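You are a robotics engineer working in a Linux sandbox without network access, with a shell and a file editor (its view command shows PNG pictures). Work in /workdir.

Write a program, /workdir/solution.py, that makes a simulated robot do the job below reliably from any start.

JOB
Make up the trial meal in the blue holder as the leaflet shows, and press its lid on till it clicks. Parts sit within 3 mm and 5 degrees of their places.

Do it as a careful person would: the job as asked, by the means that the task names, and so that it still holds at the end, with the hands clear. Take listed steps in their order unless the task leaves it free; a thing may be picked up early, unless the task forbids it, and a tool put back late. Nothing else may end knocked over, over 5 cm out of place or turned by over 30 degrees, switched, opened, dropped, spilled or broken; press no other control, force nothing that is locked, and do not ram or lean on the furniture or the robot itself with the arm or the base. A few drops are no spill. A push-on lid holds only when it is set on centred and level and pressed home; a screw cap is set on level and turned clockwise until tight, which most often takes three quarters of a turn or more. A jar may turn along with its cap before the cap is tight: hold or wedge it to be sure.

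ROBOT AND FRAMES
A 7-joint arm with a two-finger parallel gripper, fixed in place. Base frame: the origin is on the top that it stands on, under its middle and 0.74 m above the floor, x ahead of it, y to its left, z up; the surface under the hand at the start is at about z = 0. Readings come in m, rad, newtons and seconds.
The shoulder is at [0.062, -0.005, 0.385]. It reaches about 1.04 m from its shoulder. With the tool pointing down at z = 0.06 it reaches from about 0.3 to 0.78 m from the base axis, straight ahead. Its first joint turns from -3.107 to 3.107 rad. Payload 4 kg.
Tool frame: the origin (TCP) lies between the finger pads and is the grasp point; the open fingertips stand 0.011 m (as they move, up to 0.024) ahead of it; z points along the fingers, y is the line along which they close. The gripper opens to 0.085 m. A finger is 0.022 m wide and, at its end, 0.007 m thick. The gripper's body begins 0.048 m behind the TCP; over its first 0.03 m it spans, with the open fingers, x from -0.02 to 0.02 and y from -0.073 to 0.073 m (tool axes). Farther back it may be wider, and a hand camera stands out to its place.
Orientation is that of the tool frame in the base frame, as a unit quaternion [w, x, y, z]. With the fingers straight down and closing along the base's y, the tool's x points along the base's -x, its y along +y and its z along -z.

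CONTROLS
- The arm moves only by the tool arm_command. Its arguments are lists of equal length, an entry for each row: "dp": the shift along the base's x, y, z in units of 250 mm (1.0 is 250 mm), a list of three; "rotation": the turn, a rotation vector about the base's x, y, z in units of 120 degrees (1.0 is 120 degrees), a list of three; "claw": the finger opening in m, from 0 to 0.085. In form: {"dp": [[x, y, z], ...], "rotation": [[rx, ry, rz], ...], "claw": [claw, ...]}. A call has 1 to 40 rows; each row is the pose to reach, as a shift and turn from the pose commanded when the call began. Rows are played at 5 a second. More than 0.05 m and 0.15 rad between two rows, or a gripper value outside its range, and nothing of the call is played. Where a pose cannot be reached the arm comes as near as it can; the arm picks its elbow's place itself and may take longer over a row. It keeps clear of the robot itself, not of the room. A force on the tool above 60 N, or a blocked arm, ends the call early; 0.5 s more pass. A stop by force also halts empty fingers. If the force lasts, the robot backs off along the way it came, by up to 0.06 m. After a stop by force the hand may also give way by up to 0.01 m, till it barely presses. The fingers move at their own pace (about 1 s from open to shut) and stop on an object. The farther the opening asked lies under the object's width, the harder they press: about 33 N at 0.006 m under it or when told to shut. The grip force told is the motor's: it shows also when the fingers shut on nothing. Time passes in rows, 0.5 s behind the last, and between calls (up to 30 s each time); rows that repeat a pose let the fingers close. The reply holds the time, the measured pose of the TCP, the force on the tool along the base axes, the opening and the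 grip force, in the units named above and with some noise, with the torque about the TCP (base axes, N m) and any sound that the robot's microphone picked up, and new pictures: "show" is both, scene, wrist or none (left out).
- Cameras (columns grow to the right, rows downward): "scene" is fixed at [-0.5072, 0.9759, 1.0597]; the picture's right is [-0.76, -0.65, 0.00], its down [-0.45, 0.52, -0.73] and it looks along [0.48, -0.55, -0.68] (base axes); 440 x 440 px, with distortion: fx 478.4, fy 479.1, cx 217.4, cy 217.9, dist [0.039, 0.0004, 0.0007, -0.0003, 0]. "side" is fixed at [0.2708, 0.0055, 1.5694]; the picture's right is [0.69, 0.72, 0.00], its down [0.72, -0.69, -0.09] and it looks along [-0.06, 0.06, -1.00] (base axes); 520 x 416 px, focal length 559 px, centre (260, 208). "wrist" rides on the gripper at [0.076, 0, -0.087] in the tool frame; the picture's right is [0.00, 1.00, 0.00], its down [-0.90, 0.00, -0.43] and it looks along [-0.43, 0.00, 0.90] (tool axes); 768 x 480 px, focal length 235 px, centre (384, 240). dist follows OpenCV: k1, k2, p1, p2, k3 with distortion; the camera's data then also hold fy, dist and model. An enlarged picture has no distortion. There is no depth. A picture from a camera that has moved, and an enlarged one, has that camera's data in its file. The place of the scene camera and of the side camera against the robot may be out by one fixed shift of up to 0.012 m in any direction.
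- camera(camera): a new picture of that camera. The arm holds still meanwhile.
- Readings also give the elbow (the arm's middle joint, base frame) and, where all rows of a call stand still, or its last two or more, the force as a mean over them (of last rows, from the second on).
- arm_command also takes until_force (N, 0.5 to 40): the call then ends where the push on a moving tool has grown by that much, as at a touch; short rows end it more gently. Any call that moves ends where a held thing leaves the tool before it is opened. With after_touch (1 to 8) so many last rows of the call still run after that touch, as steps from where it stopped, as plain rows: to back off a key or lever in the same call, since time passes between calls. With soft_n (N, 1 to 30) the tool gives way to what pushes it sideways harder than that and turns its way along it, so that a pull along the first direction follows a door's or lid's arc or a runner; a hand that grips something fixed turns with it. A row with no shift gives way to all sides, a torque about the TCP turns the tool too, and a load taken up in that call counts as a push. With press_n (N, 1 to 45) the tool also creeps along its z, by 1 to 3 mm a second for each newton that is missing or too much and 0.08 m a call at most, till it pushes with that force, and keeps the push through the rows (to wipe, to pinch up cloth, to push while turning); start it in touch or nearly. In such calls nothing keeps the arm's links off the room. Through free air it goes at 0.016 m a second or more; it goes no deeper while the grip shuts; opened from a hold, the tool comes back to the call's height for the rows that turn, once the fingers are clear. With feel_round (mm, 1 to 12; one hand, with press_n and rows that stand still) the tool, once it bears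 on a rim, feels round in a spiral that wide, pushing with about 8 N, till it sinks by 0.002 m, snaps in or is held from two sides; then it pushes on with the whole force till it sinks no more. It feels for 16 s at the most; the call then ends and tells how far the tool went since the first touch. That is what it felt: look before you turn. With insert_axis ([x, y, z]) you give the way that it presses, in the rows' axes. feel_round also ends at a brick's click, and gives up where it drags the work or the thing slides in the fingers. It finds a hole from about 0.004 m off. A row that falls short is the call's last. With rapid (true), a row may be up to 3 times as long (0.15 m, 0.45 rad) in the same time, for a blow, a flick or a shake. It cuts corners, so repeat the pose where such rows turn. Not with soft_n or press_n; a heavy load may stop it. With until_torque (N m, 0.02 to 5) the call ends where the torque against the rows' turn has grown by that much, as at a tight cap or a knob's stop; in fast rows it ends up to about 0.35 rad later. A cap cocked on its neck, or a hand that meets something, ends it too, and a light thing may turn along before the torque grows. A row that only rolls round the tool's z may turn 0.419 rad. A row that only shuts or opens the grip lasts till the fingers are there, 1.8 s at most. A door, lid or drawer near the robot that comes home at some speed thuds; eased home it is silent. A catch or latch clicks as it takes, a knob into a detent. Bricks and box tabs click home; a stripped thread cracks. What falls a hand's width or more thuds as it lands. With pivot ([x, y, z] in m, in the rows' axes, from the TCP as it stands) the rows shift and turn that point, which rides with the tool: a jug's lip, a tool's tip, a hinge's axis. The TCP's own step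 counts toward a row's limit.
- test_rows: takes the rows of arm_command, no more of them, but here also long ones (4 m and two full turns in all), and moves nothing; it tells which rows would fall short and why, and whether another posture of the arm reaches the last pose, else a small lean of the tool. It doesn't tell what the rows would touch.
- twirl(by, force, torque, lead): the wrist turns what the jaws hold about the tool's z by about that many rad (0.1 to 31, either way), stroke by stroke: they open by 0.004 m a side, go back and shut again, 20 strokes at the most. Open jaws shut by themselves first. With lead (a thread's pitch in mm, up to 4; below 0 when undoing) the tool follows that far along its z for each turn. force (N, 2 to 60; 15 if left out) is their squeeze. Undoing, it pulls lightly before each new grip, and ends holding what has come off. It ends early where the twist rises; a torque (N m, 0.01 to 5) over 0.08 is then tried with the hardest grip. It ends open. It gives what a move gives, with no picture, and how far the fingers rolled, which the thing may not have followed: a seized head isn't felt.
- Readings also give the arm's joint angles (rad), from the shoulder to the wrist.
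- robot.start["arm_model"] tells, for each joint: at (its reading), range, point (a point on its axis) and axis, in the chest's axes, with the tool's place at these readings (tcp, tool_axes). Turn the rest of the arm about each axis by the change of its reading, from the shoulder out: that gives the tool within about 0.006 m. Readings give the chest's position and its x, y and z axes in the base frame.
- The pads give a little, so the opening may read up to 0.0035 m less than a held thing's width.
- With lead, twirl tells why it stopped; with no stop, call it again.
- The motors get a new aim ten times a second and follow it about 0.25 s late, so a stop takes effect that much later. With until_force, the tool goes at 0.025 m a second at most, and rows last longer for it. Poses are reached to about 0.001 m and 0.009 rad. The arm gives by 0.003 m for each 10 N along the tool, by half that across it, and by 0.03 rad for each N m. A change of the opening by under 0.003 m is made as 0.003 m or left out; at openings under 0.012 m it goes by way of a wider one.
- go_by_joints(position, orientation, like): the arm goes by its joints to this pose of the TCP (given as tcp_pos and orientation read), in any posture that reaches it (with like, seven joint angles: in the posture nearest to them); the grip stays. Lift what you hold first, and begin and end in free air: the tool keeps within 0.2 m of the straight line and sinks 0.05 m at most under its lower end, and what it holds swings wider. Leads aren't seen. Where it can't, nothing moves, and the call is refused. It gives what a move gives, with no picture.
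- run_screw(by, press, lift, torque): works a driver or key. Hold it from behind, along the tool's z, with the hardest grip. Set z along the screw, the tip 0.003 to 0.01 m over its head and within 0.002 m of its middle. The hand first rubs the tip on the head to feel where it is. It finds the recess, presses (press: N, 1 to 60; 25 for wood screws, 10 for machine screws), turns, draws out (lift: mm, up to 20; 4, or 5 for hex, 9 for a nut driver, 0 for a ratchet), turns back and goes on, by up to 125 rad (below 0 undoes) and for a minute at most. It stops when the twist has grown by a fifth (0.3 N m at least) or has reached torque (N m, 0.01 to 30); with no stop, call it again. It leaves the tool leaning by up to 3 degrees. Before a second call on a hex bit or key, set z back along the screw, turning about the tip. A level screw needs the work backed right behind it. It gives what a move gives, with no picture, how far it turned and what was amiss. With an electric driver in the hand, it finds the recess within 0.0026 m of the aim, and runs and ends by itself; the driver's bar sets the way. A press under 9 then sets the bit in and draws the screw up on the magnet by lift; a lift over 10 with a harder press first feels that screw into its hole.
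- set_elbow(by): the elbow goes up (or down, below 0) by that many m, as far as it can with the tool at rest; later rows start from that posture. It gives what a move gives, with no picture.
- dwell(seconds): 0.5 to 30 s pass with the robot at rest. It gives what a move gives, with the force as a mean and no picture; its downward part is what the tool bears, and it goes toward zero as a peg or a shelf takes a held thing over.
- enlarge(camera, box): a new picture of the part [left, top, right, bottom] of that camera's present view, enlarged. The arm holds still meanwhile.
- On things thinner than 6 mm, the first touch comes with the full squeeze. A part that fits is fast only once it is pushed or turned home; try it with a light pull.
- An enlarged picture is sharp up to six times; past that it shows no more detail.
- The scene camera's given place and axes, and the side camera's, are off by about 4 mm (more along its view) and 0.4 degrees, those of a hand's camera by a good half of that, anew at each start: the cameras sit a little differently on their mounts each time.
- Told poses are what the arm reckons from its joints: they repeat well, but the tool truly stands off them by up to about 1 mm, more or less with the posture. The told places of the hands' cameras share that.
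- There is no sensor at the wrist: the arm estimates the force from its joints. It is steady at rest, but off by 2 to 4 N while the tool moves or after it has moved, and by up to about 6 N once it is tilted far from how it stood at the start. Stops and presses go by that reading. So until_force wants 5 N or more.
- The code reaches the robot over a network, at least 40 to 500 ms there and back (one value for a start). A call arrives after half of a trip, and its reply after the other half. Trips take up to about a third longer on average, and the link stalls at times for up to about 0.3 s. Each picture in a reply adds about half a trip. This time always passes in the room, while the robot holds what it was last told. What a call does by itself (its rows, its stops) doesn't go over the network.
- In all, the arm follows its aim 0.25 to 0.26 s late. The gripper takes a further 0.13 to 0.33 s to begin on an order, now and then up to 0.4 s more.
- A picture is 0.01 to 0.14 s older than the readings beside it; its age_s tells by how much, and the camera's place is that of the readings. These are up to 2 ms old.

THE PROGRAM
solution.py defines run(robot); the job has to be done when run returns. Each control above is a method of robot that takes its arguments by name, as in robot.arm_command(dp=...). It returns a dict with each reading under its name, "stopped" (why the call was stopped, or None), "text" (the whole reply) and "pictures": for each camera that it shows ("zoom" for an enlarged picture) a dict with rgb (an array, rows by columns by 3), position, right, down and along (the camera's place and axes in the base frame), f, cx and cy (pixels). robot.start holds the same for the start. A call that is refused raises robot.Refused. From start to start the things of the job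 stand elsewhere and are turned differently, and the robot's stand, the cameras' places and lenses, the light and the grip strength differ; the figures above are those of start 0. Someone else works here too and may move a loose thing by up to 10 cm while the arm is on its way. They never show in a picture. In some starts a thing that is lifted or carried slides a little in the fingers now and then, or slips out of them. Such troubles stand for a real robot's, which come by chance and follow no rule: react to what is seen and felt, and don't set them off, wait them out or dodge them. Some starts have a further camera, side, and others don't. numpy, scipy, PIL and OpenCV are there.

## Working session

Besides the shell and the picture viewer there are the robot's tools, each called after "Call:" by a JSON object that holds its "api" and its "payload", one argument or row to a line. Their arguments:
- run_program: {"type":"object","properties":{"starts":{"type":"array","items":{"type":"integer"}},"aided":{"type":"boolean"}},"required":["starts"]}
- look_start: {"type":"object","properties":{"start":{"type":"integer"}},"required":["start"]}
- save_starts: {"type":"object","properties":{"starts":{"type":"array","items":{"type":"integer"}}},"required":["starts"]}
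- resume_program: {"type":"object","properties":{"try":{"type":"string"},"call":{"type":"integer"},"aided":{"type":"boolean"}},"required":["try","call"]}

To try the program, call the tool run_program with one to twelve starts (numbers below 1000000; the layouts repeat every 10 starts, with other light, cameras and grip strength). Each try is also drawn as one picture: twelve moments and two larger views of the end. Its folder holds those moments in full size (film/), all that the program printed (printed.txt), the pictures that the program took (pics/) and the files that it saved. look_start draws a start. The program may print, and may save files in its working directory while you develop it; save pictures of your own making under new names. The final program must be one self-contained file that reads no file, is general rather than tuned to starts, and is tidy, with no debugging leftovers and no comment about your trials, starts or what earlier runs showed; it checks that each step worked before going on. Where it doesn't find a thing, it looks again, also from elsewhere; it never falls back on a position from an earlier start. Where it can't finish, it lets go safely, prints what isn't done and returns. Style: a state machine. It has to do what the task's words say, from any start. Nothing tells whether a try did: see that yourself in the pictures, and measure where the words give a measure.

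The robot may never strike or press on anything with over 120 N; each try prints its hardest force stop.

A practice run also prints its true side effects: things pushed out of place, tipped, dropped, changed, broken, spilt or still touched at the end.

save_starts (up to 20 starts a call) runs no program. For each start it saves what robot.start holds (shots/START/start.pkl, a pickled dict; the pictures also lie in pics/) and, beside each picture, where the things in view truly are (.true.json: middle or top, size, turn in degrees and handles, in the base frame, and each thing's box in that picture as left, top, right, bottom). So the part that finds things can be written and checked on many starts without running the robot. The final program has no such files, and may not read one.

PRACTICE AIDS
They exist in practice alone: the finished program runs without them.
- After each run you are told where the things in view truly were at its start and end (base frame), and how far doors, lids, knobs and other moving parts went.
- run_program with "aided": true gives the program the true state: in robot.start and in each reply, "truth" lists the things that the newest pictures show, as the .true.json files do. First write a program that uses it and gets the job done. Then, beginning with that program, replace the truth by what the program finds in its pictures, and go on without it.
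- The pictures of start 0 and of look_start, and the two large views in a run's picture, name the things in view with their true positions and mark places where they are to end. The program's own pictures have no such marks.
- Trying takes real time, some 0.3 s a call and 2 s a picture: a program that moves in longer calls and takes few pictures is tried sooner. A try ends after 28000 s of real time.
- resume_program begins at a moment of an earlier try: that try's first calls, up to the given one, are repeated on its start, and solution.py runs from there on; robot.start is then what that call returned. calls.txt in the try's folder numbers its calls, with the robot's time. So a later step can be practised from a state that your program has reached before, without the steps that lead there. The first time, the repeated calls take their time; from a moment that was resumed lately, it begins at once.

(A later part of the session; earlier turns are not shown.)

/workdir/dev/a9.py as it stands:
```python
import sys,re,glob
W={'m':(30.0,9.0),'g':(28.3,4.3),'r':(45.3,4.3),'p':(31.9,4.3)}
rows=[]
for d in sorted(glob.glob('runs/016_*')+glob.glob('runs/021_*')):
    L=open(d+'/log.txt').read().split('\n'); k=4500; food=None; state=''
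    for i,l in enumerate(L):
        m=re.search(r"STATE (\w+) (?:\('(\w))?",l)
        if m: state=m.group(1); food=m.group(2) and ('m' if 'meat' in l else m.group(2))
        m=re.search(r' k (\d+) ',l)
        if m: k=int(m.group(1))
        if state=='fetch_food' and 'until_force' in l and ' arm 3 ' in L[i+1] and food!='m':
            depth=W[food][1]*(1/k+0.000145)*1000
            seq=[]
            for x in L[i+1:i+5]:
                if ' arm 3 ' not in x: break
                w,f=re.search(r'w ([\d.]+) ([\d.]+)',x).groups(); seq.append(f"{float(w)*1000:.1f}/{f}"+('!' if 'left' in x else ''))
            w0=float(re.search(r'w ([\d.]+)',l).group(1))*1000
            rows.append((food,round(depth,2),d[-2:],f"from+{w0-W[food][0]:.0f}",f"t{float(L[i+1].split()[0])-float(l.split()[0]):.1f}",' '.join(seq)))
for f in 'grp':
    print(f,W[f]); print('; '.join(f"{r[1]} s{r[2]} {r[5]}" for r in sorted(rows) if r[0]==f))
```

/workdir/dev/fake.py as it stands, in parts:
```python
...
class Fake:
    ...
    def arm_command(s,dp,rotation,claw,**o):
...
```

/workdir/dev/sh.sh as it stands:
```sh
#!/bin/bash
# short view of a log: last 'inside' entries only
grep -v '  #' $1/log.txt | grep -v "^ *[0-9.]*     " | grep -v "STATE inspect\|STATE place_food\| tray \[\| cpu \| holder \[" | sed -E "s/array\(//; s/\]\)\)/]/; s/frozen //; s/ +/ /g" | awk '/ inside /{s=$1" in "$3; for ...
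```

Call:
{"api": "resume_program", "payload": {
  "try": "021_start42",
  "call": 492
}}

```text
start 42: the program ran to its end; ended at 1697 s after 337 calls; force stops 0; side effects: meal peas broken; picture: runs/028_start42/film.png
truly, at the start (base frame, m): four-part tray middle [0.286, 0.447, 0.019], turned 178.0 degrees; frozen meatball middle [0.231, 0.649, 0.025], turned 173.0 degrees; frozen meatball middle [0.016, 0.365, 0.015], turned 79.0 degrees; frozen meatball middle [0.292, 0.761, 0.015], turned 179.0 degrees; frozen meatball middle [0.385, 0.564, 0.025], turned -144.0 degrees; frozen meatball middle [0.069, 0.685, 0.015], turned -170.0 degrees; frozen meatball middle [0.098, 0.362, 0.015], turned -135.0 degrees; gravy pellet middle [0.391, -0.15, 0.02], turned 131.0 degrees; gravy pellet middle [0.242, -0.145, 0.02], turned 177.0 degrees; gravy pellet middle [0.49, -0.17, 0.01], turned 18.0 degrees; rice portion middle [0.39, -0.252, 0.022], turned -135.0 degrees; rice portion middle [0.182, -0.162, 0.022], turned -23.0 degrees; pea portion middle [0.206, -0.347, 0.011], turned 173.0 degrees; pea portion middle [0.066, -0.181, 0.011], turned 144.0 degrees; pea portion middle [0.251, -0.289, 0.011], turned 35.0 degrees; clear lid middle [0.292, -0.039, 0.013], turned -3.0 degrees
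truly, at the end (base frame, m): four-part tray middle [0.24, 0.2, 0.027], turned -90.0 degrees; frozen meatball middle [0.278, 0.249, 0.027], turned 103.0 degrees; frozen meatball middle [0.278, 0.216, 0.027], turned -9.0 degrees; frozen meatball middle [0.243, 0.283, 0.027], turned -165.0 degrees; frozen meatball middle [0.244, 0.249, 0.027], turned -145.0 degrees; frozen meatball middle [0.243, 0.216, 0.027], turned 148.0 degrees; frozen meatball middle [0.278, 0.283, 0.027], turned 141.0 degrees; gravy pellet middle [0.204, 0.248, 0.022], turned 159.0 degrees; gravy pellet middle [0.204, 0.283, 0.022], turned -134.0 degrees; gravy pellet middle [0.204, 0.217, 0.022], turned 46.0 degrees; rice portion middle [0.267, 0.17, 0.024], turned -71.0 degrees; rice portion middle [0.213, 0.17, 0.024], turned 50.0 degrees; pea portion middle [0.169, -0.151, 0.021], turned 171.0 degrees; pea portion middle [0.251, -0.289, 0.011], turned 35.0 degrees; clear lid middle [0.292, -0.039, 0.013], turned -3.0 degrees; vegetable board middle [0.277, -0.195, 0.005], turned -90.0 degrees
```

```bash
cd /workdir; cat $(ls -d runs/* | tail -1)/log.txt
```

```text
deep W31.9 30.4/14.1 30.8/7.9 | two W31.9 31.2/3.0 31.2/3.1 | one W31.8 31.2/3.2 31.2/3.2 | light W31.7 39.2/0.3! 30.4/0.1
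deep W31.7 29.5/3.1 29.5/2.5 | two W30.8 29.5/1.1 29.5/1.2 | one W30.2 29.3/3.1 29.3/3.5 | light W30.0 29.5/1.7 29.5/1.4
deep W29.9 28.8/7.0 28.8/7.2 | two W29.9 33.6/1.4! 28.4/0.8 | one W28.9 28.0/1.3! 27.6/2.0 | light W28.4 27.6/1.6 27.6/1.4
deep W28.1 26.7/6.3 26.7/6.7 | two W27.9 32.1/0.9! 26.7/2.8 | one W27.5 26.7/3.0 26.7/3.3 | light W27.3 26.7/1.0 27.2/1.5
deep W27.4 26.0/7.7 26.0/8.0 | two W27.3 26.7/3.2 26.7/3.1 | one W27.2 26.7/2.8 26.7/3.1 | light W27.2 26.7/2.0 26.7/1.6
deep W27.1 26.0/6.8 26.0/7.6 | two W27.1 26.5/5.0 26.5/4.7 | one W27.1 26.5/4.0 26.5/4.8 | light W27.2 26.7/1.3 26.7/1.8
deep W27.1 26.0/7.4 26.0/7.5 | two W27.1 26.5/5.0 26.5/4.7 | one W27.1 26.5/4.3 26.5/4.1 | light W27.1 26.7/1.9 26.7/2.2
deep W27.1 26.0/7.5 26.0/6.9 | two W27.0 26.5/4.7 26.5/4.8 | one W27.1 26.5/3.9 26.5/4.4 | light W27.1 26.7/1.7 26.7/1.9
deep W27.1 26.0/7.3 26.0/6.9 | two W27.0 26.5/4.5 26.5/4.6 | one W27.1 26.5/4.3 26.5/4.3 | light W27.1 26.7/1.9 26.7/1.8
deep W27.0 26.5/7.6 26.5/6.5 | two W27.2 25.6/27.3! 26.5/4.3 | one W27.2 26.5/4.0 26.5/3.9 | light W27.1 26.7/1.1 26.7/1.4
deep W27.0 26.0/7.1 26.0/7.6 | two W27.1 24.8/30.1 32.3/1.4! | one W29.8 28.0/0.0 28.0/0.0 | light W28.8 28.0/0.2 28.0/0.0
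deep W28.8 26.5/1.1 26.5/1.4 | two W27.7 26.7/0.7 26.7/0.6 | one W26.7 26.0/3.8 26.0/3.8 | light W26.6 26.5/1.6 26.5/1.3
deep W26.7 25.6/8.0 25.6/8.0 | two W26.7 26.0/2.7 26.0/2.8 | one W26.6 26.0/3.2 26.0/3.3 | light W26.5 26.5/1.6 26.5/1.4
deep W26.6 25.6/6.9 25.6/7.0 | two W26.6 32.8/1.0! 26.5/1.4! | one W26.7 25.6/2.5 25.6/2.6 | light W26.3 26.0/1.2 26.0/1.3
deep W26.3 25.2/7.3 25.2/6.6 | two W26.2 29.5/1.0! 25.6/4.3 | one W26.2 25.6/3.4 25.6/3.9 | light W26.2 26.0/1.9 26.0/1.8
deep W26.2 25.2/6.8 25.2/7.7 | two W26.3 25.6/2.2! 25.6/2.9 | one W26.1 25.6/3.5 25.6/3.7 | light W26.1 26.0/1.1 26.0/1.1
```

```bash
cd /workdir; cat > dev/e4.py <<'EOF'
import numpy as np
from scipy.spatial.transform import Rotation
KINDS = [(0.016, 0.0030), (0.016, 0.0025), (0.016, 0.0019), (0.016, 0.0013), (0.016, 0.0008), (0.007, 0.0030), (0.007, 0.0019), (0.007, 0.0010), (0.030, 0.0030), (0.030, 0.0019)]
def run(robot):
    out = open('log.txt', 'w', buffering=1); rng = np.random.default_rng(2)
    y = Rotation.from_quat(np.roll(robot.start['orientation'], -1)).as_matrix()[:, 1]
    def cmd(claw, n=3, d=0.0):
        return robot.arm_command(dp=[(y * d / 0.25).tolist()] * n, rotation=[[0, 0, 0]] * n, claw=[claw] * n)
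    def s(o): return f"{o['gripper_width'] * 1000:.1f}/{o['grip_force']}" + ('!' if o['stopped'] else '')
    width, side = 0.0319, 1
    for k in range(400):
        play, depth = KINDS[k % len(KINDS)]; wide = width + play + rng.uniform(-0.001, 0.001)
        cmd(wide, 1); side = -side; o = cmd(wide, 1, side * rng.uniform(0.0003, 0.002))
        a = cmd(width - depth); b = cmd(width - depth, 1)
        print(k % len(KINDS), f"{width * 1000:.1f} {s(a)} {s(b)} {a['time_s'] - o['time_s']:.1f}", file=out)
        if b['grip_force'] < 1.0 and depth > 0.0015 and b['gripper_width'] < width: width -= 0.001
        elif 1.0 < b['grip_force'] < 9 and not b['stopped'] and b['gripper_width'] < width + 0.001:
            width = 0.5 * width + 0.5 * (b['gripper_width'] + 0.000145 * b['grip_force'])
    cmd(0.047)
EOF
cp dev/e4.py solution.py
cat > dev/a10.py <<'EOF'
import sys,collections,numpy as np
R=collections.defaultdict(list)
for i,l in enumerate(open(sys.argv[1]+'/log.txt')):
    k,W,a,b,t=l.split(); f=lambda s: float(s.rstrip('!').split('/')[1])
    R[k].append((i,W,a,b,t,'!' in a+b or max(f(a),f(b))>10,f(b)))
for k,v in R.items():
    print(k,'events',sum(x[5] for x in v),'of',len(v),'F',np.percentile([x[6] for x in v],[5,50,95]).round(1),' '.join(f"[{x[0]} W{x[1]} {x[2]} {x[3]}]" for x in v if x[5])[:330])
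print([v[0][1] for v in R.values()],[x[1] for x in R['0']][::3])
EOF
```

```text
(no output)
```

Call:
{"api": "resume_program", "payload": {
  "try": "021_start42",
  "call": 492
}}

```text
start 42: the program ran to its end; ended at 3099 s after 1601 calls; force stops 0; side effects: meal peas broken; picture: runs/029_start42/film.png
truly, at the start (base frame, m): four-part tray middle [0.286, 0.447, 0.019], turned 178.0 degrees; frozen meatball middle [0.231, 0.649, 0.025], turned 173.0 degrees; frozen meatball middle [0.016, 0.365, 0.015], turned 79.0 degrees; frozen meatball middle [0.292, 0.761, 0.015], turned 179.0 degrees; frozen meatball middle [0.385, 0.564, 0.025], turned -144.0 degrees; frozen meatball middle [0.069, 0.685, 0.015], turned -170.0 degrees; frozen meatball middle [0.098, 0.362, 0.015], turned -135.0 degrees; gravy pellet middle [0.391, -0.15, 0.02], turned 131.0 degrees; gravy pellet middle [0.242, -0.145, 0.02], turned 177.0 degrees; gravy pellet middle [0.49, -0.17, 0.01], turned 18.0 degrees; rice portion middle [0.39, -0.252, 0.022], turned -135.0 degrees; rice portion middle [0.182, -0.162, 0.022], turned -23.0 degrees; pea portion middle [0.206, -0.347, 0.011], turned 173.0 degrees; pea portion middle [0.066, -0.181, 0.011], turned 144.0 degrees; pea portion middle [0.251, -0.289, 0.011], turned 35.0 degrees; clear lid middle [0.292, -0.039, 0.013], turned -3.0 degrees
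truly, at the end (base frame, m): four-part tray middle [0.24, 0.2, 0.027], turned -90.0 degrees; frozen meatball middle [0.278, 0.249, 0.027], turned 103.0 degrees; frozen meatball middle [0.278, 0.216, 0.027], turned -9.0 degrees; frozen meatball middle [0.243, 0.283, 0.027], turned -165.0 degrees; frozen meatball middle [0.244, 0.249, 0.027], turned -145.0 degrees; frozen meatball middle [0.243, 0.216, 0.027], turned 148.0 degrees; frozen meatball middle [0.278, 0.283, 0.027], turned 141.0 degrees; gravy pellet middle [0.204, 0.248, 0.022], turned 159.0 degrees; gravy pellet middle [0.204, 0.283, 0.022], turned -134.0 degrees; gravy pellet middle [0.204, 0.217, 0.022], turned 46.0 degrees; rice portion middle [0.267, 0.17, 0.024], turned -71.0 degrees; rice portion middle [0.213, 0.17, 0.024], turned 50.0 degrees; pea portion middle [0.176, -0.138, 0.021], turned 172.0 degrees; pea portion middle [0.251, -0.289, 0.011], turned 35.0 degrees; clear lid middle [0.292, -0.039, 0.013], turned -3.0 degrees; vegetable board middle [0.277, -0.195, 0.005], turned -90.0 degrees
```

```bash
cd /workdir; python3 dev/a10.py $(ls -d runs/* | tail -1)
```

```text
0 events 0 of 40 F [5.3 6.  6.8] 
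1 events 0 of 40 F [3.9 4.5 5.8] 
2 events 0 of 40 F [3.5 4.  4.4] 
3 events 18 of 40 F [1.2 3.2 4.2] [3 W31.7 33.6/1.1! 30.4/0.1] [13 W29.5 29.3/1.5! 28.4/1.2] [23 W27.6 36.4/0.1! 26.7/3.3] [33 W27.0 26.5/2.1! 26.5/1.9] [43 W26.5 26.0/2.4! 26.0/2.0] [53 W26.1 30.8/1.5! 25.6/2.2] [63 W25.9 26.7/0.7! 25.6/2.0] [73 W25.8 34.4/0.1! 25.6/2.4] [83 W25.6 25.2/3.2! 25.2/2.4] [123 W25.6 33.6/0.2! 25.2/1.6] [233 W25.4 33.2/0.1! 25.2/2.9]
4 events 0 of 40 F [0.6 1.4 2. ] 
5 events 0 of 40 F [6.2 7.1 7.5] 
6 events 32 of 40 F [ 1.   4.1 28.6] [16 W28.7 32.1/1.4! 27.6/1.0] [26 W27.5 25.6/25.1! 26.5/3.1] [36 W27.0 33.6/1.1! 26.0/3.5] [46 W26.5 26.0/3.0! 27.2/1.3!] [56 W26.1 33.6/0.8! 34.0/0.1!] [66 W26.0 23.9/31.5! 23.9/31.5] [76 W25.9 24.8/0.0 25.2/4.5!] [86 W25.8 33.6/0.1! 23.9/28.4] [96 W25.7 29.3/1.0! 25.2/3.6] [106 W25.8 33.6/0.1! 25.2/3.4] [116 W25.7 25.6/0.9! 24
7 events 0 of 40 F [1.  1.6 2.3] 
8 events 1 of 40 F [6.8 7.3 8. ] [38 W26.7 25.2/13.1 25.6/8.2]
9 events 16 of 40 F [2.4 3.6 5.4] [19 W28.2 27.2/3.8! 27.2/3.4] [49 W26.3 29.5/1.2! 25.6/3.6] [89 W25.7 32.1/1.1! 25.2/3.8] [109 W25.6 33.6/0.6! 25.2/3.0] [119 W25.7 25.2/4.7! 24.8/4.3] [139 W25.7 26.7/0.0 25.2/3.8!] [149 W25.7 24.8/3.2! 25.2/3.6] [209 W25.7 23.7/30.9 25.2/5.4!] [219 W25.7 23.7/31.3 25.6/6.2!] [229 W25.7 24.8/2.5 24.4/0.3!] [239 W25.7 33.6/0.1! 
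['31.9', '32.0', '31.7', '31.7', '31.7', '31.7', '30.7', '30.2', '30.2', '29.7'] ['31.9', '27.0', '25.9', '25.7', '25.5', '25.7', '25.7', '25.7', '25.7', '25.7', '25.6', '25.5', '25.4', '25.4']
```

```bash
cd /workdir; sed -i "s/ and food!='m':/:/; s/for f in 'grp':/for f in 'm':/" dev/a9.py; python3 dev/a9.py; for d in runs/021_*; do echo -n "$d $(grep -m1 ' w 0.0 ' $d/log.txt | sed -E 's/.* w 0.0 ([0-9.]+).*/\1/'); "; done; echo; dev/sh.sh runs/021_start43 | sed -n '1,75p' | cut -c1-150
```

```text
m (30.0, 9.0)
3.31 s40 29.7/8.4; 3.31 s41 28.7/4.1; 3.31 s42 28.4/4.0; 3.31 s42 28.8/4.7; 3.31 s43 28.3/2.3; 3.31 s43 28.1/2.0; 3.31 s43 28.8/3.7; 3.31 s43 26.4/0.1 23.5/0.2; 3.31 s44 29.2/4.0; 3.31 s45 28.8/3.1; 3.31 s46 29.2/8.9; 3.31 s47 29.0/5.4; 3.31 s47 28.4/3.3; 3.31 s49 29.2/4.0; 3.31 s50 29.6/8.3; 3.31 s51 29.3/6.3; 3.64 s46 29.2/9.2; 3.73 s50 28.8/5.6; 3.79 s42 29.3/7.0; 3.84 s46 29.2/11.7; 3.86 s46 28.7/6.6; 3.87 s50 28.8/8.9; 4.01 s50 29.2/11.9; 4.09 s46 30.4/15.8; 4.15 s42 28.8/10.7; 4.3 s40 29.3/10.6; 4.31 s42 30.0/13.6; 4.39 s41 27.5/7.5; 4.39 s41 28.7/7.8; 4.46 s50 29.2/12.8; 4.48 s41 28.4/8.1; 4.5 s41 30.4/14.3; 4.53 s40 27.9/6.6; 4.56 s40 28.8/10.1; 4.58 s51 28.0/6.6; 4.61 s40 28.8/8.9; 4.64 s47 28.4/9.7; 4.74 s47 29.7/10.6; 4.75 s40 29.3/11.2; 4.78 s49 30.0/9.8; 4.8 s46 29.2/12.6; 4.94 s51 29.3/10.1; 5.03 s51 29.5/11.2; 5.07 s47 29.0/11.0; 5.08 s51 30.8/13.5; 5.13 s45 30.9/11.4; 5.14 s49 28.8/10.2; 5.15 s47 29.7/12.7; 5.21 s49 28.4/9.9; 5.23 s51 29.5/13.0; 5.34 s42 29.3/13.9; 5.38 s50 29.2/18.4; 5.7 s49 29.6/12.2; 5.71 s41 29.3/14.2; 5.78 s45 28.5/8.5; 5.84 s45 27.9/6.9; 6.07 s45 30.3/12.8; 6.1 s43 28.3/8.2; 6.42 s43 30.5/13.0; 6.94 s49 30.0/16.3; 7.41 s45 27.9/12.5
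runs/021_start42 29.4; runs/021_start43 17.6; runs/021_start44 18.7; runs/021_start45 18.9; runs/021_start46 26.9; runs/021_start47 27.3; runs/021_start48 22.8; runs/021_start49 16.7; runs/021_start50 26.3; runs/021_start51 18.4; 
 0.0 STATE begin 
 255.3 STATE fetch_food ('pea portion', [0.2358, 0.2419, 0. ]
 304.9 piece [0.2366 0.2383 0.008 ] [0. 0.] err [-0.4 0.3] z 0.058 tilt 0 yaw 0.0 k 4500 lean 0 foot [0.0006 0. 0.0346]
 304.9 STATE put_aside ('pea portion', [0.2366, 0.2383, 0.008 ]
 310.3 carry_food off [0.3702 0.23 0. ] drop 0.5 hd 120 lean 0
 317.5 STATE fetch_tray 
 335.7 STATE seat_tray 
 339.9 slide 0.2
 344.4 lower_flat -0.2
350.2 in 0
 350.2 STATE fetch_food ('meatball', [0.2749, 0.7049, 0. ]
 365.0 red_food meatball truth meatball scores 0.92 0.81 redness 0.334
 378.6 piece [0.2736 0.7113 0. ] [0. 0.] err [-0.4 -0.7] z 0.059 tilt 0 yaw -142.0 k 4500 lean -6 foot [-0.0012 0. 0.0392]
 382.7 carry_food off [0.0, 0.0] drop 3.5 hd -180 lean -6
 382.7 slide -0.3
393.6 in 1 m0[1.4,0.1]
 393.6 STATE fetch_food ('meatball', [0.1649, 0.7173, 0. ]
 409.1 red_food meatball truth meatball scores 0.98 0.89 redness 0.336
 419.6 piece [0.163 0.7245 0. ] [0. 0.] err [ 0. -0.5] z 0.057 tilt 1 yaw 67.0 k 4500 lean 4 foot [0.0009 0. 0.0391]
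 429.4 carry_food off [0.0, 0.0] drop 2.5 hd 135 lean 4
 429.4 slide 1.7
440.8 in 2 m1[1.0,0.1]
 440.8 STATE nudge ('meatball', [0.2448, 0.2803, 0.012 ]
468.7 in 2
 468.7 STATE fetch_food ('meatball', [0.5351, 0.5151, 0. ]
 482.6 red_food meatball truth meatball scores 0.72 0.78 redness 0.315
 498.1 TROUBLE fetch_food the fingers did not shut on a meatball
 498.1 piece [0.5364 0.52 0.01 ] [0. 0.] err [-84.6 -2. ] z 0.0 tilt 0 yaw 56.0 k 4500 lean 0 foot None
 498.1 STATE recover ('meatball', [0.5364, 0.52 , 0.01 ]
 500.2 STATE survey ('meatball', [0.5364, 0.52 , 0.01 ]
573.0 in 2
 573.0 STATE fetch_food ('meatball', [0.6151, 0.5176, 0. ]
 577.9 TROUBLE fetch_food there is no room for the fingers at a meatball
 577.9 piece [0.6207 0.5214 0.005 ] [0. 0.] err [-0.3 -0.6] z 0.0 tilt 0 yaw 56.0 k 4500 lean 4 foot None
 577.9 STATE recover ('meatball', [0.6207, 0.5214, 0.005 ]
 586.4 STATE survey ('meatball', [0.6207, 0.5214, 0.005 ]
653.0 in 2
 653.0 STATE fetch_food ('meatball', [0.3625, 0.615 , 0. ]
 665.1 red_food meatball truth meatball scores 1.0 0.88 redness 0.327
 679.6 piece [0.3628 0.6168 0.01 ] [0. 0.] err [-0.2 -0.2] z 0.058 tilt 1 yaw -109.0 k 1758 lean 0 foot [0.0003 0. 0.0397]
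 683.5 carry_food off [0.0, 0.0] drop 2.5 hd 150 lean 0
 683.5 slide -0.1
694.0 in 3 m2[1.2,0.2]
 694.0 STATE fetch_food ('meatball', [0.385 , 0.5525, 0. ]
 703.2 red_food meatball truth meatball scores 0.98 0.78 redness 0.325
 718.7 piece [0.3835 0.5542 0.01 ] [0. 0.] err [0.5 0.2] z 0.058 tilt 0 yaw -142.0 k 1877 lean 0 foot [-0.0001 0. 0.0335]
 722.0 carry_food off [23.0, 0.0] drop 0.5 hd 90 lean 0
 722.0 slide -0.0
731.5 in 4 m3[24.2,0.3]
 731.5 STATE nudge ('meatball', [0.2788, 0.2577, 0.012 ]
754.6 in 4 m3[1.0,2.4]
 754.6 STATE fetch_food ('meatball', [0.3275, 0.5649, 0. ]
 766.9 red_food meatball truth meatball scores 0.98 0.92 redness 0.347
 790.1 piece [0.3279 0.5655 0.01 ] [0. 0.] err [-0.1 0.5] z 0.058 tilt 0 yaw 166.0 k 1864 lean 0 foot [0.0001 0. 0.0389]
 793.8 carry_food off [0.0, 0.0] drop 3.5 hd 90 lean 0
 793.8 slide -0.1
803.0 in 5 m4[2.3,0.3]
 803.0 STATE nudge ('meatball', [0.2787, 0.2132, 0.012 ]
839.3 in 5
 839.3 STATE nudge ('meatball', [0.2787, 0.2136, 0.012 ]
864.6 in 5
 864.6 STATE nudge ('meatball', [0.2788, 0.2134, 0.012 ]
886.6 in 5
 886.6 STATE nudge ('meatball', [0.2788, 0.2134, 0.012 ]
918.3 in 5
 918.3 STATE nudge ('meatball', [0.2788, 0.2139, 0.012 ]
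945.0 in 5 m4[0.2,0.3]
 945.0 STATE fetch_food ('meatball', [0.6176, 0.5201, 0. ]
 950.6 TROUBLE fetch_food there is no room for the fingers at a meatball
 950.6 piece [0.621 0.5211 0.005 ] [0. 0.] err [-0. -0.9] z 0.0 tilt 0 yaw 56.0 k 1864 lean 0 foot None
 950.6 STATE recover ('meatball', [0.621 , 0.5211, 0.005 ]
 955.2 STATE survey ('meatball', [0.621 , 0.5211, 0.005 ]
1010.7 in 5
1010.7 STATE fetch_food ('meatball', [ 0.1655, -0.2252, 0. ]
1023.8 red_food gravy pellet truth gravy pellet scores 0.76 0.95 redness 0.413
```

```bash
cd /workdir; ls; wc -l src/*.py; cat dev/build.sh; cat src/1_head.py src/2_things.py
```

```text
__pycache__
dev
pics
runs
shots
solution.py
src
src_v1
start0
v
   88 src/1_head.py
  108 src/2_things.py
  218 src/3_vision.py
  272 src/4_find.py
  246 src/5_motion.py
  270 src/6_plan.py
  502 src/7_job.py
 1704 total
#!/bin/bash
# dev build (with hooks, and optionally an experiment file) or final build
cd /workdir
join() { for f in src/[0-9]*.py; do cat $f; [ $f != src/7_job.py ] && echo && echo; done | cat -s | awk 'NF==0{b++; next} {if(b){print ""; if($0 ~ /^(def |class |@|# ---)/ && prev !~ /^# ---/ || prev ~ /^    / && $0 ~ /^[A-Z#]/) print ""}; b=0; print; prev=$0}'; }
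if [ "$1" = final ]; then join > solution.py; else
{ join; cat dev/hooks.py; [ -n "$1" ] && cat $1; } > solution.py; fi
python3 -m py_compile solution.py && wc -l solution.py
"""Make up the trial meal in the blue holder and press its lid on.

All lengths are in metres.  A pose of the hand is [x, y, z, heading, lean]: the heading points
from the fingers to the hand camera, and a positive lean tips the wrist that way.  A flat thing
has a place [x, y, z, yaw]; the tray's own axes are u (to the right, facing the leaflet) and v
(towards the leaflet).
"""
import itertools
from collections import Counter
from contextlib import suppress
from dataclasses import dataclass, field, replace

import cv2
import numpy as np
from scipy import ndimage
from scipy.optimize import linear_sum_assignment
from scipy.spatial.transform import Rotation

UP = np.array([0.0, 0.0, 1.0])


# ---------------------------------------------------------------------------------- geometry

def wrap(angle):
    return (angle + np.pi) % (2 * np.pi) - np.pi


def turn(angle):
    return Rotation.from_rotvec(angle * UP).as_matrix()


def put(points, place):
    """Points given in a thing's own axes, in the base frame."""
    return np.asarray(points) @ turn(place[3]).T + place[:3]


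def local(points, place):
    """Points given in the base frame, in a thing's own axes."""
    return (np.asarray(points) - place[:3]) @ turn(place[3])


def raised(poses, by):
    """Poses or places, so much higher."""
    return poses + np.multiply.outer(by, np.eye(np.shape(poses)[-1])[2])


def corners(*layers):
    """Corners of level rectangles, each given as (half length, half width, height)."""
    return np.array([(i * a, j * b, z) for a, b, z in layers
                     for i, j in ((-1, -1), (1, -1), (1, 1), (-1, 1))])


def rings(*layers, count=32):
    """Points on level circles, each given as (radius, height)."""
    angles = np.arange(count) * 2 * np.pi / count
    return np.array([(r * np.cos(a), r * np.sin(a), z) for r, z in layers for a in angles])


def around(centre, half):
    """Corners of a flat box round a point."""
    return corners((half, half, -0.012), (half, half, 0.012)) + centre


def apart(a, b):
    """Distance as seen from above."""
    return np.linalg.norm(np.asarray(a)[..., :2] - np.asarray(b)[..., :2], axis=-1)


class Solid:
    """An obstacle: a box, blown up sideways by a radius and then all round by a skin."""

    def __init__(self, centre, half, axes=np.eye(3), radius=0.0, skin=0.0):
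        self.centre, self.half, self.axes = np.array(centre), half, axes
        self.radius, self.skin = radius, skin
        self.top = centre[2] + np.abs(axes[2]) @ half + skin + radius * (axes[2, 2] < 1)

    @classmethod
    def block(cls, place, u, v, top, margin=0.0):
        """The block that spans the ranges u and v of a thing's axes, up to a height in it."""
        half = (np.ptp(u) / 2, np.ptp(v) / 2, top + margin)
        return cls(put((np.mean(u), np.mean(v), 0), place), half, turn(place[3]), margin)

    def distance(self, points):
        x, y, z = np.moveaxis(np.abs((points - self.centre) @ self.axes) - self.half, -1, 0)
        flat = np.hypot(x.clip(0), y.clip(0)) + np.maximum(x, y).clip(None, 0) - self.radius
        return np.hypot(flat.clip(0), z.clip(0)) + np.maximum(flat, z).clip(None, 0) - self.skin


# ------------------------------------------------------------------------ the things of the job

HOLDER = corners((0.118, 0.074, 0.0), (0.118, 0.074, 0.0207))
HOLDER_FLOOR, HOLDER_TOP = 0.008, 0.023
TRAY = corners((0.101, 0.057, 0.0), (0.107, 0.063, 0.0365), (0.107, 0.063, 0.038))
TRAY_FLOOR, TRAY_RIM, DIVIDER_TOP = 0.004, 0.038, 0.0205
TRAY_INSIDE = (0.099, 0.055)
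DIVIDERS = [((0.001, 0.005), (-0.055, 0.055)), ((0.057, 0.061), (-0.055, 0.055)),
            ((-0.099, 0.001), (-0.017, -0.013))]
LID = corners((0.1105, 0.0665, 0.0), (0.1105, 0.0665, 0.008))
LID_RIM = corners((0.1098, 0.0658, 0.004))      # the middle of the band that its skirt shows as
LID_HANDLE, LID_PLATE, LID_TOP = (0.045, 0.011), 0.009, 0.025
LID_SEAT = 0.031            # height of a closed lid's lower edge over the tray's foot
LEAFLET_WIDTH, LEAFLET_LENGTH, LEAFLET_LEAN = 0.42, 0.30, np.radians(30)
WORK_AREA = (0.64, 0.48)    # how far from the holder, along u and v, parts are looked for
MAT_TOP = 0.01


@dataclass(eq=False)
class Food:
    name: str
    signal: str         # the picture signal in which it stands out
    body: np.ndarray    # points on its surface, about the middle of its foot
    width: float        # the opening at which the pads begin to press on it
    squeeze: float      # newtons that hold it without a dent
    bites: tuple        # how far under its top the fingertips may take it, the surest first
    bounce: float       # how much a fall speaks against a way to put it down, for each metre
    slots: list         # its places (u, v) in the tray, in an order that leaves the fingers room

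    @property
    def radius(self):
        return self.body[:, 0].max()

    @property
    def height(self):
        return self.body[:, 2].max()


SPHERE = rings(*[(0.015 * np.sin(a), 0.015 - 0.015 * np.cos(a))
                 for a in np.linspace(0, np.pi, 13)], count=24)
PELLET = rings((0.015, 0.0), (0.014, 0.0175), (0.0125, 0.019))
DISC = rings((0.0235, 0.0), (0.0235, 0.022), (0.022, 0.024))
LUMP = rings((0.013, 0.0), (0.0155, 0.003), (0.0155, 0.019), (0.013, 0.022))
COLUMNS = (-0.0823, -0.0157, -0.049)
MEATBALL = Food("meatball", "red", SPHERE, 0.030, 9.0, (0.020, 0.017, 0.014), 2000,
                [(u, v) for v in (0.004, 0.038) for u in COLUMNS])
GRAVY = Food("gravy pellet", "red", PELLET, 0.0283, 4.3, (0.010, 0.0085, 0.007), 900,
             [(u, -0.036) for u in COLUMNS])
RICE = Food("rice portion", "grain", DISC, 0.0453, 4.3, (0.011, 0.009, 0.007), 900,
            [(0.031, -0.0272), (0.031, 0.0272)])
PEAS = Food("pea portion", "green", LUMP, 0.0319, 4.3, (0.011, 0.0095, 0.008), 900,
            [(0.080, -0.0363), (0.080, 0.0363), (0.080, 0.0)])
RECIPE = (MEATBALL, GRAVY, RICE, PEAS)      # in the leaflet's order


@dataclass(eq=False)
class Piece:
    """One portion of food where it was last seen."""
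    food: Food
    foot: np.ndarray
    score: float = 1.0          # how plainly it showed
    tilt: tuple = (0.0, 0.0)    # rotation vector about the base's x and y
    sure: bool = False          # whether its shape has told which food it is
    failures: int = 0           # how often it could not be taken

    @property
    def middle(self):
        return self.foot + UP * self.food.height / 2

    def may_be(self, food):
        return self.food is food or self.food.signal == food.signal and not self.sure

    def solid(self):
        radius, half = self.food.radius, self.food.height / 2
        if self.food is MEATBALL:
            return Solid(self.foot, (0, 0, half), skin=radius + 0.0015)
        return Solid(self.middle, (0, 0, half), radius=radius, skin=0.0015)


def walls(place, inside, outside, top, margin):
    (a, b), (c, d) = inside, outside
    spans = [((-c, -a), (-d, d)), ((a, c), (-d, d)), ((-c, c), (-d, -b)), ((-c, c), (b, d))]
    return [Solid.block(place, u, v, top, margin) for u, v in spans]


def holder_solids(place):
    return walls(place, (0.103, 0.059), HOLDER[:, :2].max(0), HOLDER_TOP, 0.002)


def tray_solids(place):
    return (walls(place, TRAY_INSIDE, TRAY[:, :2].max(0), TRAY_RIM, 0.002)
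            + [Solid.block(place, u, v, DIVIDER_TOP, 0.002) for u, v in DIVIDERS]
            + [Solid(place[:3], (*TRAY_INSIDE, TRAY_FLOOR + 0.001), turn(place[3]))])


def lid_solids(place):
    return [Solid(place[:3], (*LID[:, :2].max(0), LID_PLATE + 0.001), turn(place[3]), 0.002),
            Solid(place[:3], (*LID_HANDLE, LID_TOP + 0.002), turn(place[3]), 0.003)]


def leaflet_solids(place):
    axes = turn(place[3]) @ Rotation.from_rotvec([-LEAFLET_LEAN, 0, 0]).as_matrix()
    side = LEAFLET_WIDTH / 2
    board = Solid(place[:3] + axes @ [0, 0.003, LEAFLET_LENGTH / 2],
                  (side, 0.003, LEAFLET_LENGTH / 2 + 0.012), axes, 0.012)
    return [board, Solid.block(place, (-side, side), (0.0, 0.17), 0.006, 0.005)]
```

```bash
cd /workdir; cat src/3_vision.py
```

```text
# ------------------------------------------------------------------------------------- vision

CAMERA_AT = np.array([0.0757, 0.0, -0.087])
CAMERA_AXES = np.array([[0, 1, 0], [-0.9027, 0, -0.4302], [-0.4302, 0, 0.9027]])
CAMERA_FOCAL, CAMERA_SIZE = 235.2, np.array([768, 480])
FINGERTIPS = np.array([0.0096, 0.0, 0.0237])    # front edge of the shut fingers, in tool axes
FINGER_ROW = 265    # the fingers show only below this row of the hand camera's picture


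class Camera:
    """What is known of the hand camera: its error of mounting and its colour cast."""

    def __init__(self, start):
        told = np.array(start["pictures"]["wrist"]["position"])
        self.shift = told - start["tcp_pos"] - rotation_of(start) @ CAMERA_AT
        self.error = np.zeros(6)
        self.white = np.ones(3, np.float32)


class View:
    """A picture of the hand camera, with the means to go between it and the room."""

    def __init__(self, picture, camera):
        self.camera, self.rgb = camera, picture["rgb"].astype(np.float32)
        self.focal, self.centre = picture["f"], np.array([picture["cx"], picture["cy"]])
        self.told_axes = Rotation.from_matrix(
            [picture["right"], picture["down"], picture["along"]]).as_matrix()
        self.told_eye = np.array(picture["position"]) - camera.shift
        self.tool_axes = self.told_axes.T @ CAMERA_AXES
        self.tcp = self.told_eye - self.tool_axes @ CAMERA_AT
        self.signals = {}

    @property
    def eye(self):
        return self.told_eye + self.camera.error[:3] @ self.told_axes

    @property
    def axes(self):
        return Rotation.from_rotvec(self.camera.error[3:]).as_matrix() @ self.told_axes

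    def pixels(self, points):
        ahead = (points - self.eye) @ self.axes.T
        return self.centre + self.focal * ahead[..., :2] / ahead[..., 2:].clip(1e-3)

    def signal(self, name):
        """A picture in which one kind of surface is high, whatever the light."""
        if name not in self.signals:
            white = self.camera.white
            balanced = np.minimum(self.rgb / white, 250 / white.max())
            r, g, b = cv2.split(cv2.GaussianBlur(balanced, (0, 0), 0.8))
            total = r + g + b + 30
            self.signals[name] = {
                "red": lambda: ((r - np.maximum(g, b)) - (g - b).clip(0) / 4).clip(0) / total,
                "green": lambda: (g - np.maximum(r, b)).clip(0) / total,
                "blue": lambda: np.minimum(b - g, 2 * (g - r)).clip(0) / total,
                "cream": lambda: 3 * ((np.minimum(r, g) - b) / total).clip(-0.01, 0.03),
                "tint": lambda: (np.maximum(np.maximum(r, g), b) * 3 + 30) / total - 1,
                "light": lambda: np.log(np.minimum(np.minimum(r, g), b) + 20),
                "line": lambda: np.log(total),
                "grain": lambda: grain_of(np.log(total + 30)),
                "colour": lambda: np.log(cv2.merge([r, g, b]) + 20),
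                "dark": lambda: 1 - np.maximum(np.maximum(r, g), b).clip(45) / 255,
            }[name]()
        return self.signals[name]

    def read(self, name, pixels):
        """A signal at these pixels; NaN outside the picture."""
        at = (pixels - 0.5).clip(-9, 9999).astype(np.float32).reshape(-1, pixels.shape[-2], 2)
        values = cv2.remap(self.signal(name), at, None, cv2.INTER_LINEAR,
                           borderMode=cv2.BORDER_CONSTANT, borderValue=(np.nan,) * 3)
        return values.reshape(pixels.shape[:-1] + values.shape[2:])

    def sample(self, name, points):
        return self.read(name, self.pixels(points))


class Outline:
    """The edge points found in a view near the silhouette of a convex body."""

    def __init__(self, view, body, signal, reach, usable=None):
        self.view = view
        self.scale = view.focal / ((body.mean(0) - view.eye) @ view.axes[2])
        seen = view.pixels(body)
        hull = cv2.convexHull(seen.astype(np.float32), returnPoints=False)[:, 0]
        lengths = np.linalg.norm(seen[np.roll(hull, -1)] - seen[hull], axis=1)
        stations = (np.arange(120) + 0.5) / 120 * lengths.sum()
        side = np.searchsorted(lengths.cumsum(), stations)
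        share = 1 - (lengths.cumsum()[side] - stations) / lengths[side]
        self.first, self.second = hull[side], np.roll(hull, -1)[side]
        points = body[self.first] + share[:, None] * (body[self.second] - body[self.first])
        along, outward = self.directions(seen)

        steps = np.linspace(-reach, reach, 49) * self.scale
        band = np.linspace(-0.5, 0.5, 5) * min(lengths.sum() / 120, 0.005 * self.scale)
        comb = (view.pixels(points)[:, None, None] + band[:, None, None] * along[:, None, None]
                + steps[:, None] * outward[:, None, None])
        profile = np.atleast_3d(view.read(signal, comb).mean(1))
        keep = np.isfinite(profile).all((1, 2)) & (True if usable is None else usable(view, points))
        millimetre = 0.001 * self.scale / (steps[1] - steps[0])
        fall = -ndimage.gaussian_filter1d(np.nan_to_num(profile), max(1.0, 0.4 * millimetre),
                                          axis=1, order=1, mode="nearest")
        fall = (np.abs(fall) if signal == "colour" else fall).sum(2)
        if signal == "line":    # clear plastic shows as a band that may be light or dark
            fall = ndimage.gaussian_filter1d(np.sqrt(np.abs(fall)), 2 * millimetre, mode="constant")
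        rows, peak = np.arange(len(fall)), fall.argmax(1).clip(1, len(steps) - 2)
        before, at, after = (fall[rows, peak + k] for k in (-1, 0, 1))
        fine = (0.5 * (before - after) / np.minimum(before - 2 * at + after, -1e-9)).clip(-1, 1)
        found = comb[rows, 2, peak] + (fine * (steps[1] - steps[0]))[:, None] * outward
        self.sought = keep.sum()
        keep &= at > 0.2 * np.median(at[keep] if keep.any() else at).clip(1e-5)
        self.found, self.first, self.second = found[keep], self.first[keep], self.second[keep]

    def directions(self, seen):
        along = seen[self.second] - seen[self.first]
        along /= np.linalg.norm(along, axis=1, keepdims=True) + 1e-9
        return along, np.stack([along[:, 1], -along[:, 0]], 1)

    def misfit(self, body):
        """How far outside the body's silhouette each edge point lies."""
        seen = self.view.pixels(body)
        return ((self.found - seen[self.first]) * self.directions(seen)[1]).sum(1) / self.scale


def fit_body(views, shape, guess, stages, rough=0.0005, prior=None, usable=None):
    """Fit the parameters of shape(parameters) to its silhouettes in the views.

    Each stage seeks the edges anew, in a signal and within a reach.  prior(parameters) may give further
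    misfits, in standard deviations.  Returns the parameters and, for the worst view, the share
    of the silhouette that lies on edges.
    """
    values = np.array(guess, float)

    def misfits(trial):
        body = shape(trial)
        return np.concatenate([outline.misfit(body) / rough for outline in outlines]
                              + [prior(trial) if prior else [], (trial - guess) / 0.02])

    for signal, reach in stages:
        outlines = [Outline(view, shape(values), signal, reach, usable) for view in views]
        count = sum(len(outline.found) for outline in outlines)
        if count < 15:
            return values, 0.0
        for tolerance in np.geomspace(max(1.0, reach / rough), 1.0, 6):
            now = misfits(values)
            slopes = np.array([misfits(values + step) - now
                               for step in np.eye(len(values)) * 1e-5]).T / 1e-5
            weights = np.ones(len(now))
            weights[:count] = 1 / (1 + (now[:count] / (2 * tolerance)) ** 2)
            values = values - np.linalg.lstsq(slopes * weights[:, None], now * weights)[0]
    body = shape(values)
    return values, min((np.abs(outline.misfit(body)) < 2.5 * rough).sum() / max(outline.sought, 15)
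                       for outline in outlines)


class Plan:
    """Views laid on one level grid, as a map of a part of the table."""

    def __init__(self, views, place, half, cell, blinds=()):
        u, v = (np.arange(-h, h + cell / 2, cell) for h in half)
        self.points = put(np.stack(np.broadcast_arrays(u, v[:, None], 0.0), -1), place)
        self.views, self.place, self.half, self.cell = views, place, np.array(half), cell
        self.pixels = []
        for view in views:
            pixels = view.pixels(self.points)
            for blind in blinds:
                shadow = self.cells(view.eye + (blind - view.eye) * (
                    (view.eye[2] - place[2]) / (view.eye[2] - blind[:, 2:]).clip(0.02)))
                mask = np.zeros(pixels.shape[:2], np.uint8)
                cv2.fillConvexPoly(mask, cv2.convexHull(shadow.astype(np.int32)), 1)
                pixels[mask > 0] = -9
            self.pixels.append(pixels)

    def cells(self, points):
        return (local(points, self.place)[..., :2] + self.half) / self.cell

    def layers(self, name):
        return np.array([view.read(name, pixels) for view, pixels in zip(self.views, self.pixels)])

    def map(self, name):
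        return median(self.layers(name))

    def spots(self, layer, radius):
        """How much a disc at each cell stands over nearly all of its surroundings."""
        size = radius / self.cell
        smooth = ndimage.uniform_filter(np.nan_to_num(layer), max(1, round(size / 3)))
        smooth[np.isnan(layer)] = np.nan

        def round_about(distance, count):
            shifts = rings((distance, 0), count=count)
            return np.sort([cv2.warpAffine(smooth, np.array([[1, 0, x], [0, 1, y]]),
                                           smooth.shape[::-1], flags=cv2.INTER_NEAREST,
                                           borderValue=np.nan) for x, y, _ in shifts], axis=0)

        inside, outside = round_about(0.6 * size, 8), round_about(1.55 * size, 12)
        return inside[1:].mean(0) * 0.5 + inside[1] * 0.5 - outside[8]


def grain_of(picture):
    """High where a picture is covered with thin dark lines, as rice is from close by."""
    lines = cv2.morphologyEx(picture, cv2.MORPH_BLACKHAT, np.ones((5, 5)))
    lines = cv2.GaussianBlur(lines.clip(0, 0.06), (0, 0), 2).clip(0.006, 0.022)
    for operation, size in ((cv2.MORPH_CLOSE, 15), (cv2.MORPH_OPEN, 21)):
        lines = cv2.morphologyEx(lines, operation,
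                                 cv2.getStructuringElement(cv2.MORPH_ELLIPSE, (size, size)))
    return 8 * (lines - 0.006)


def median(layers):
    """Median over the first axis that passes over NaN, and is NaN where all are."""
    ordered, count = np.sort(layers, axis=0), np.isfinite(layers).sum(0, keepdims=True)
    middle = [np.take_along_axis(ordered, k.clip(0), 0)[0] for k in ((count - 1) // 2, count // 2)]
    return (middle[0] + middle[1]) / 2


def rotation_of(reading):
    return Rotation.from_quat(np.roll(reading["orientation"], -1)).as_matrix()
```

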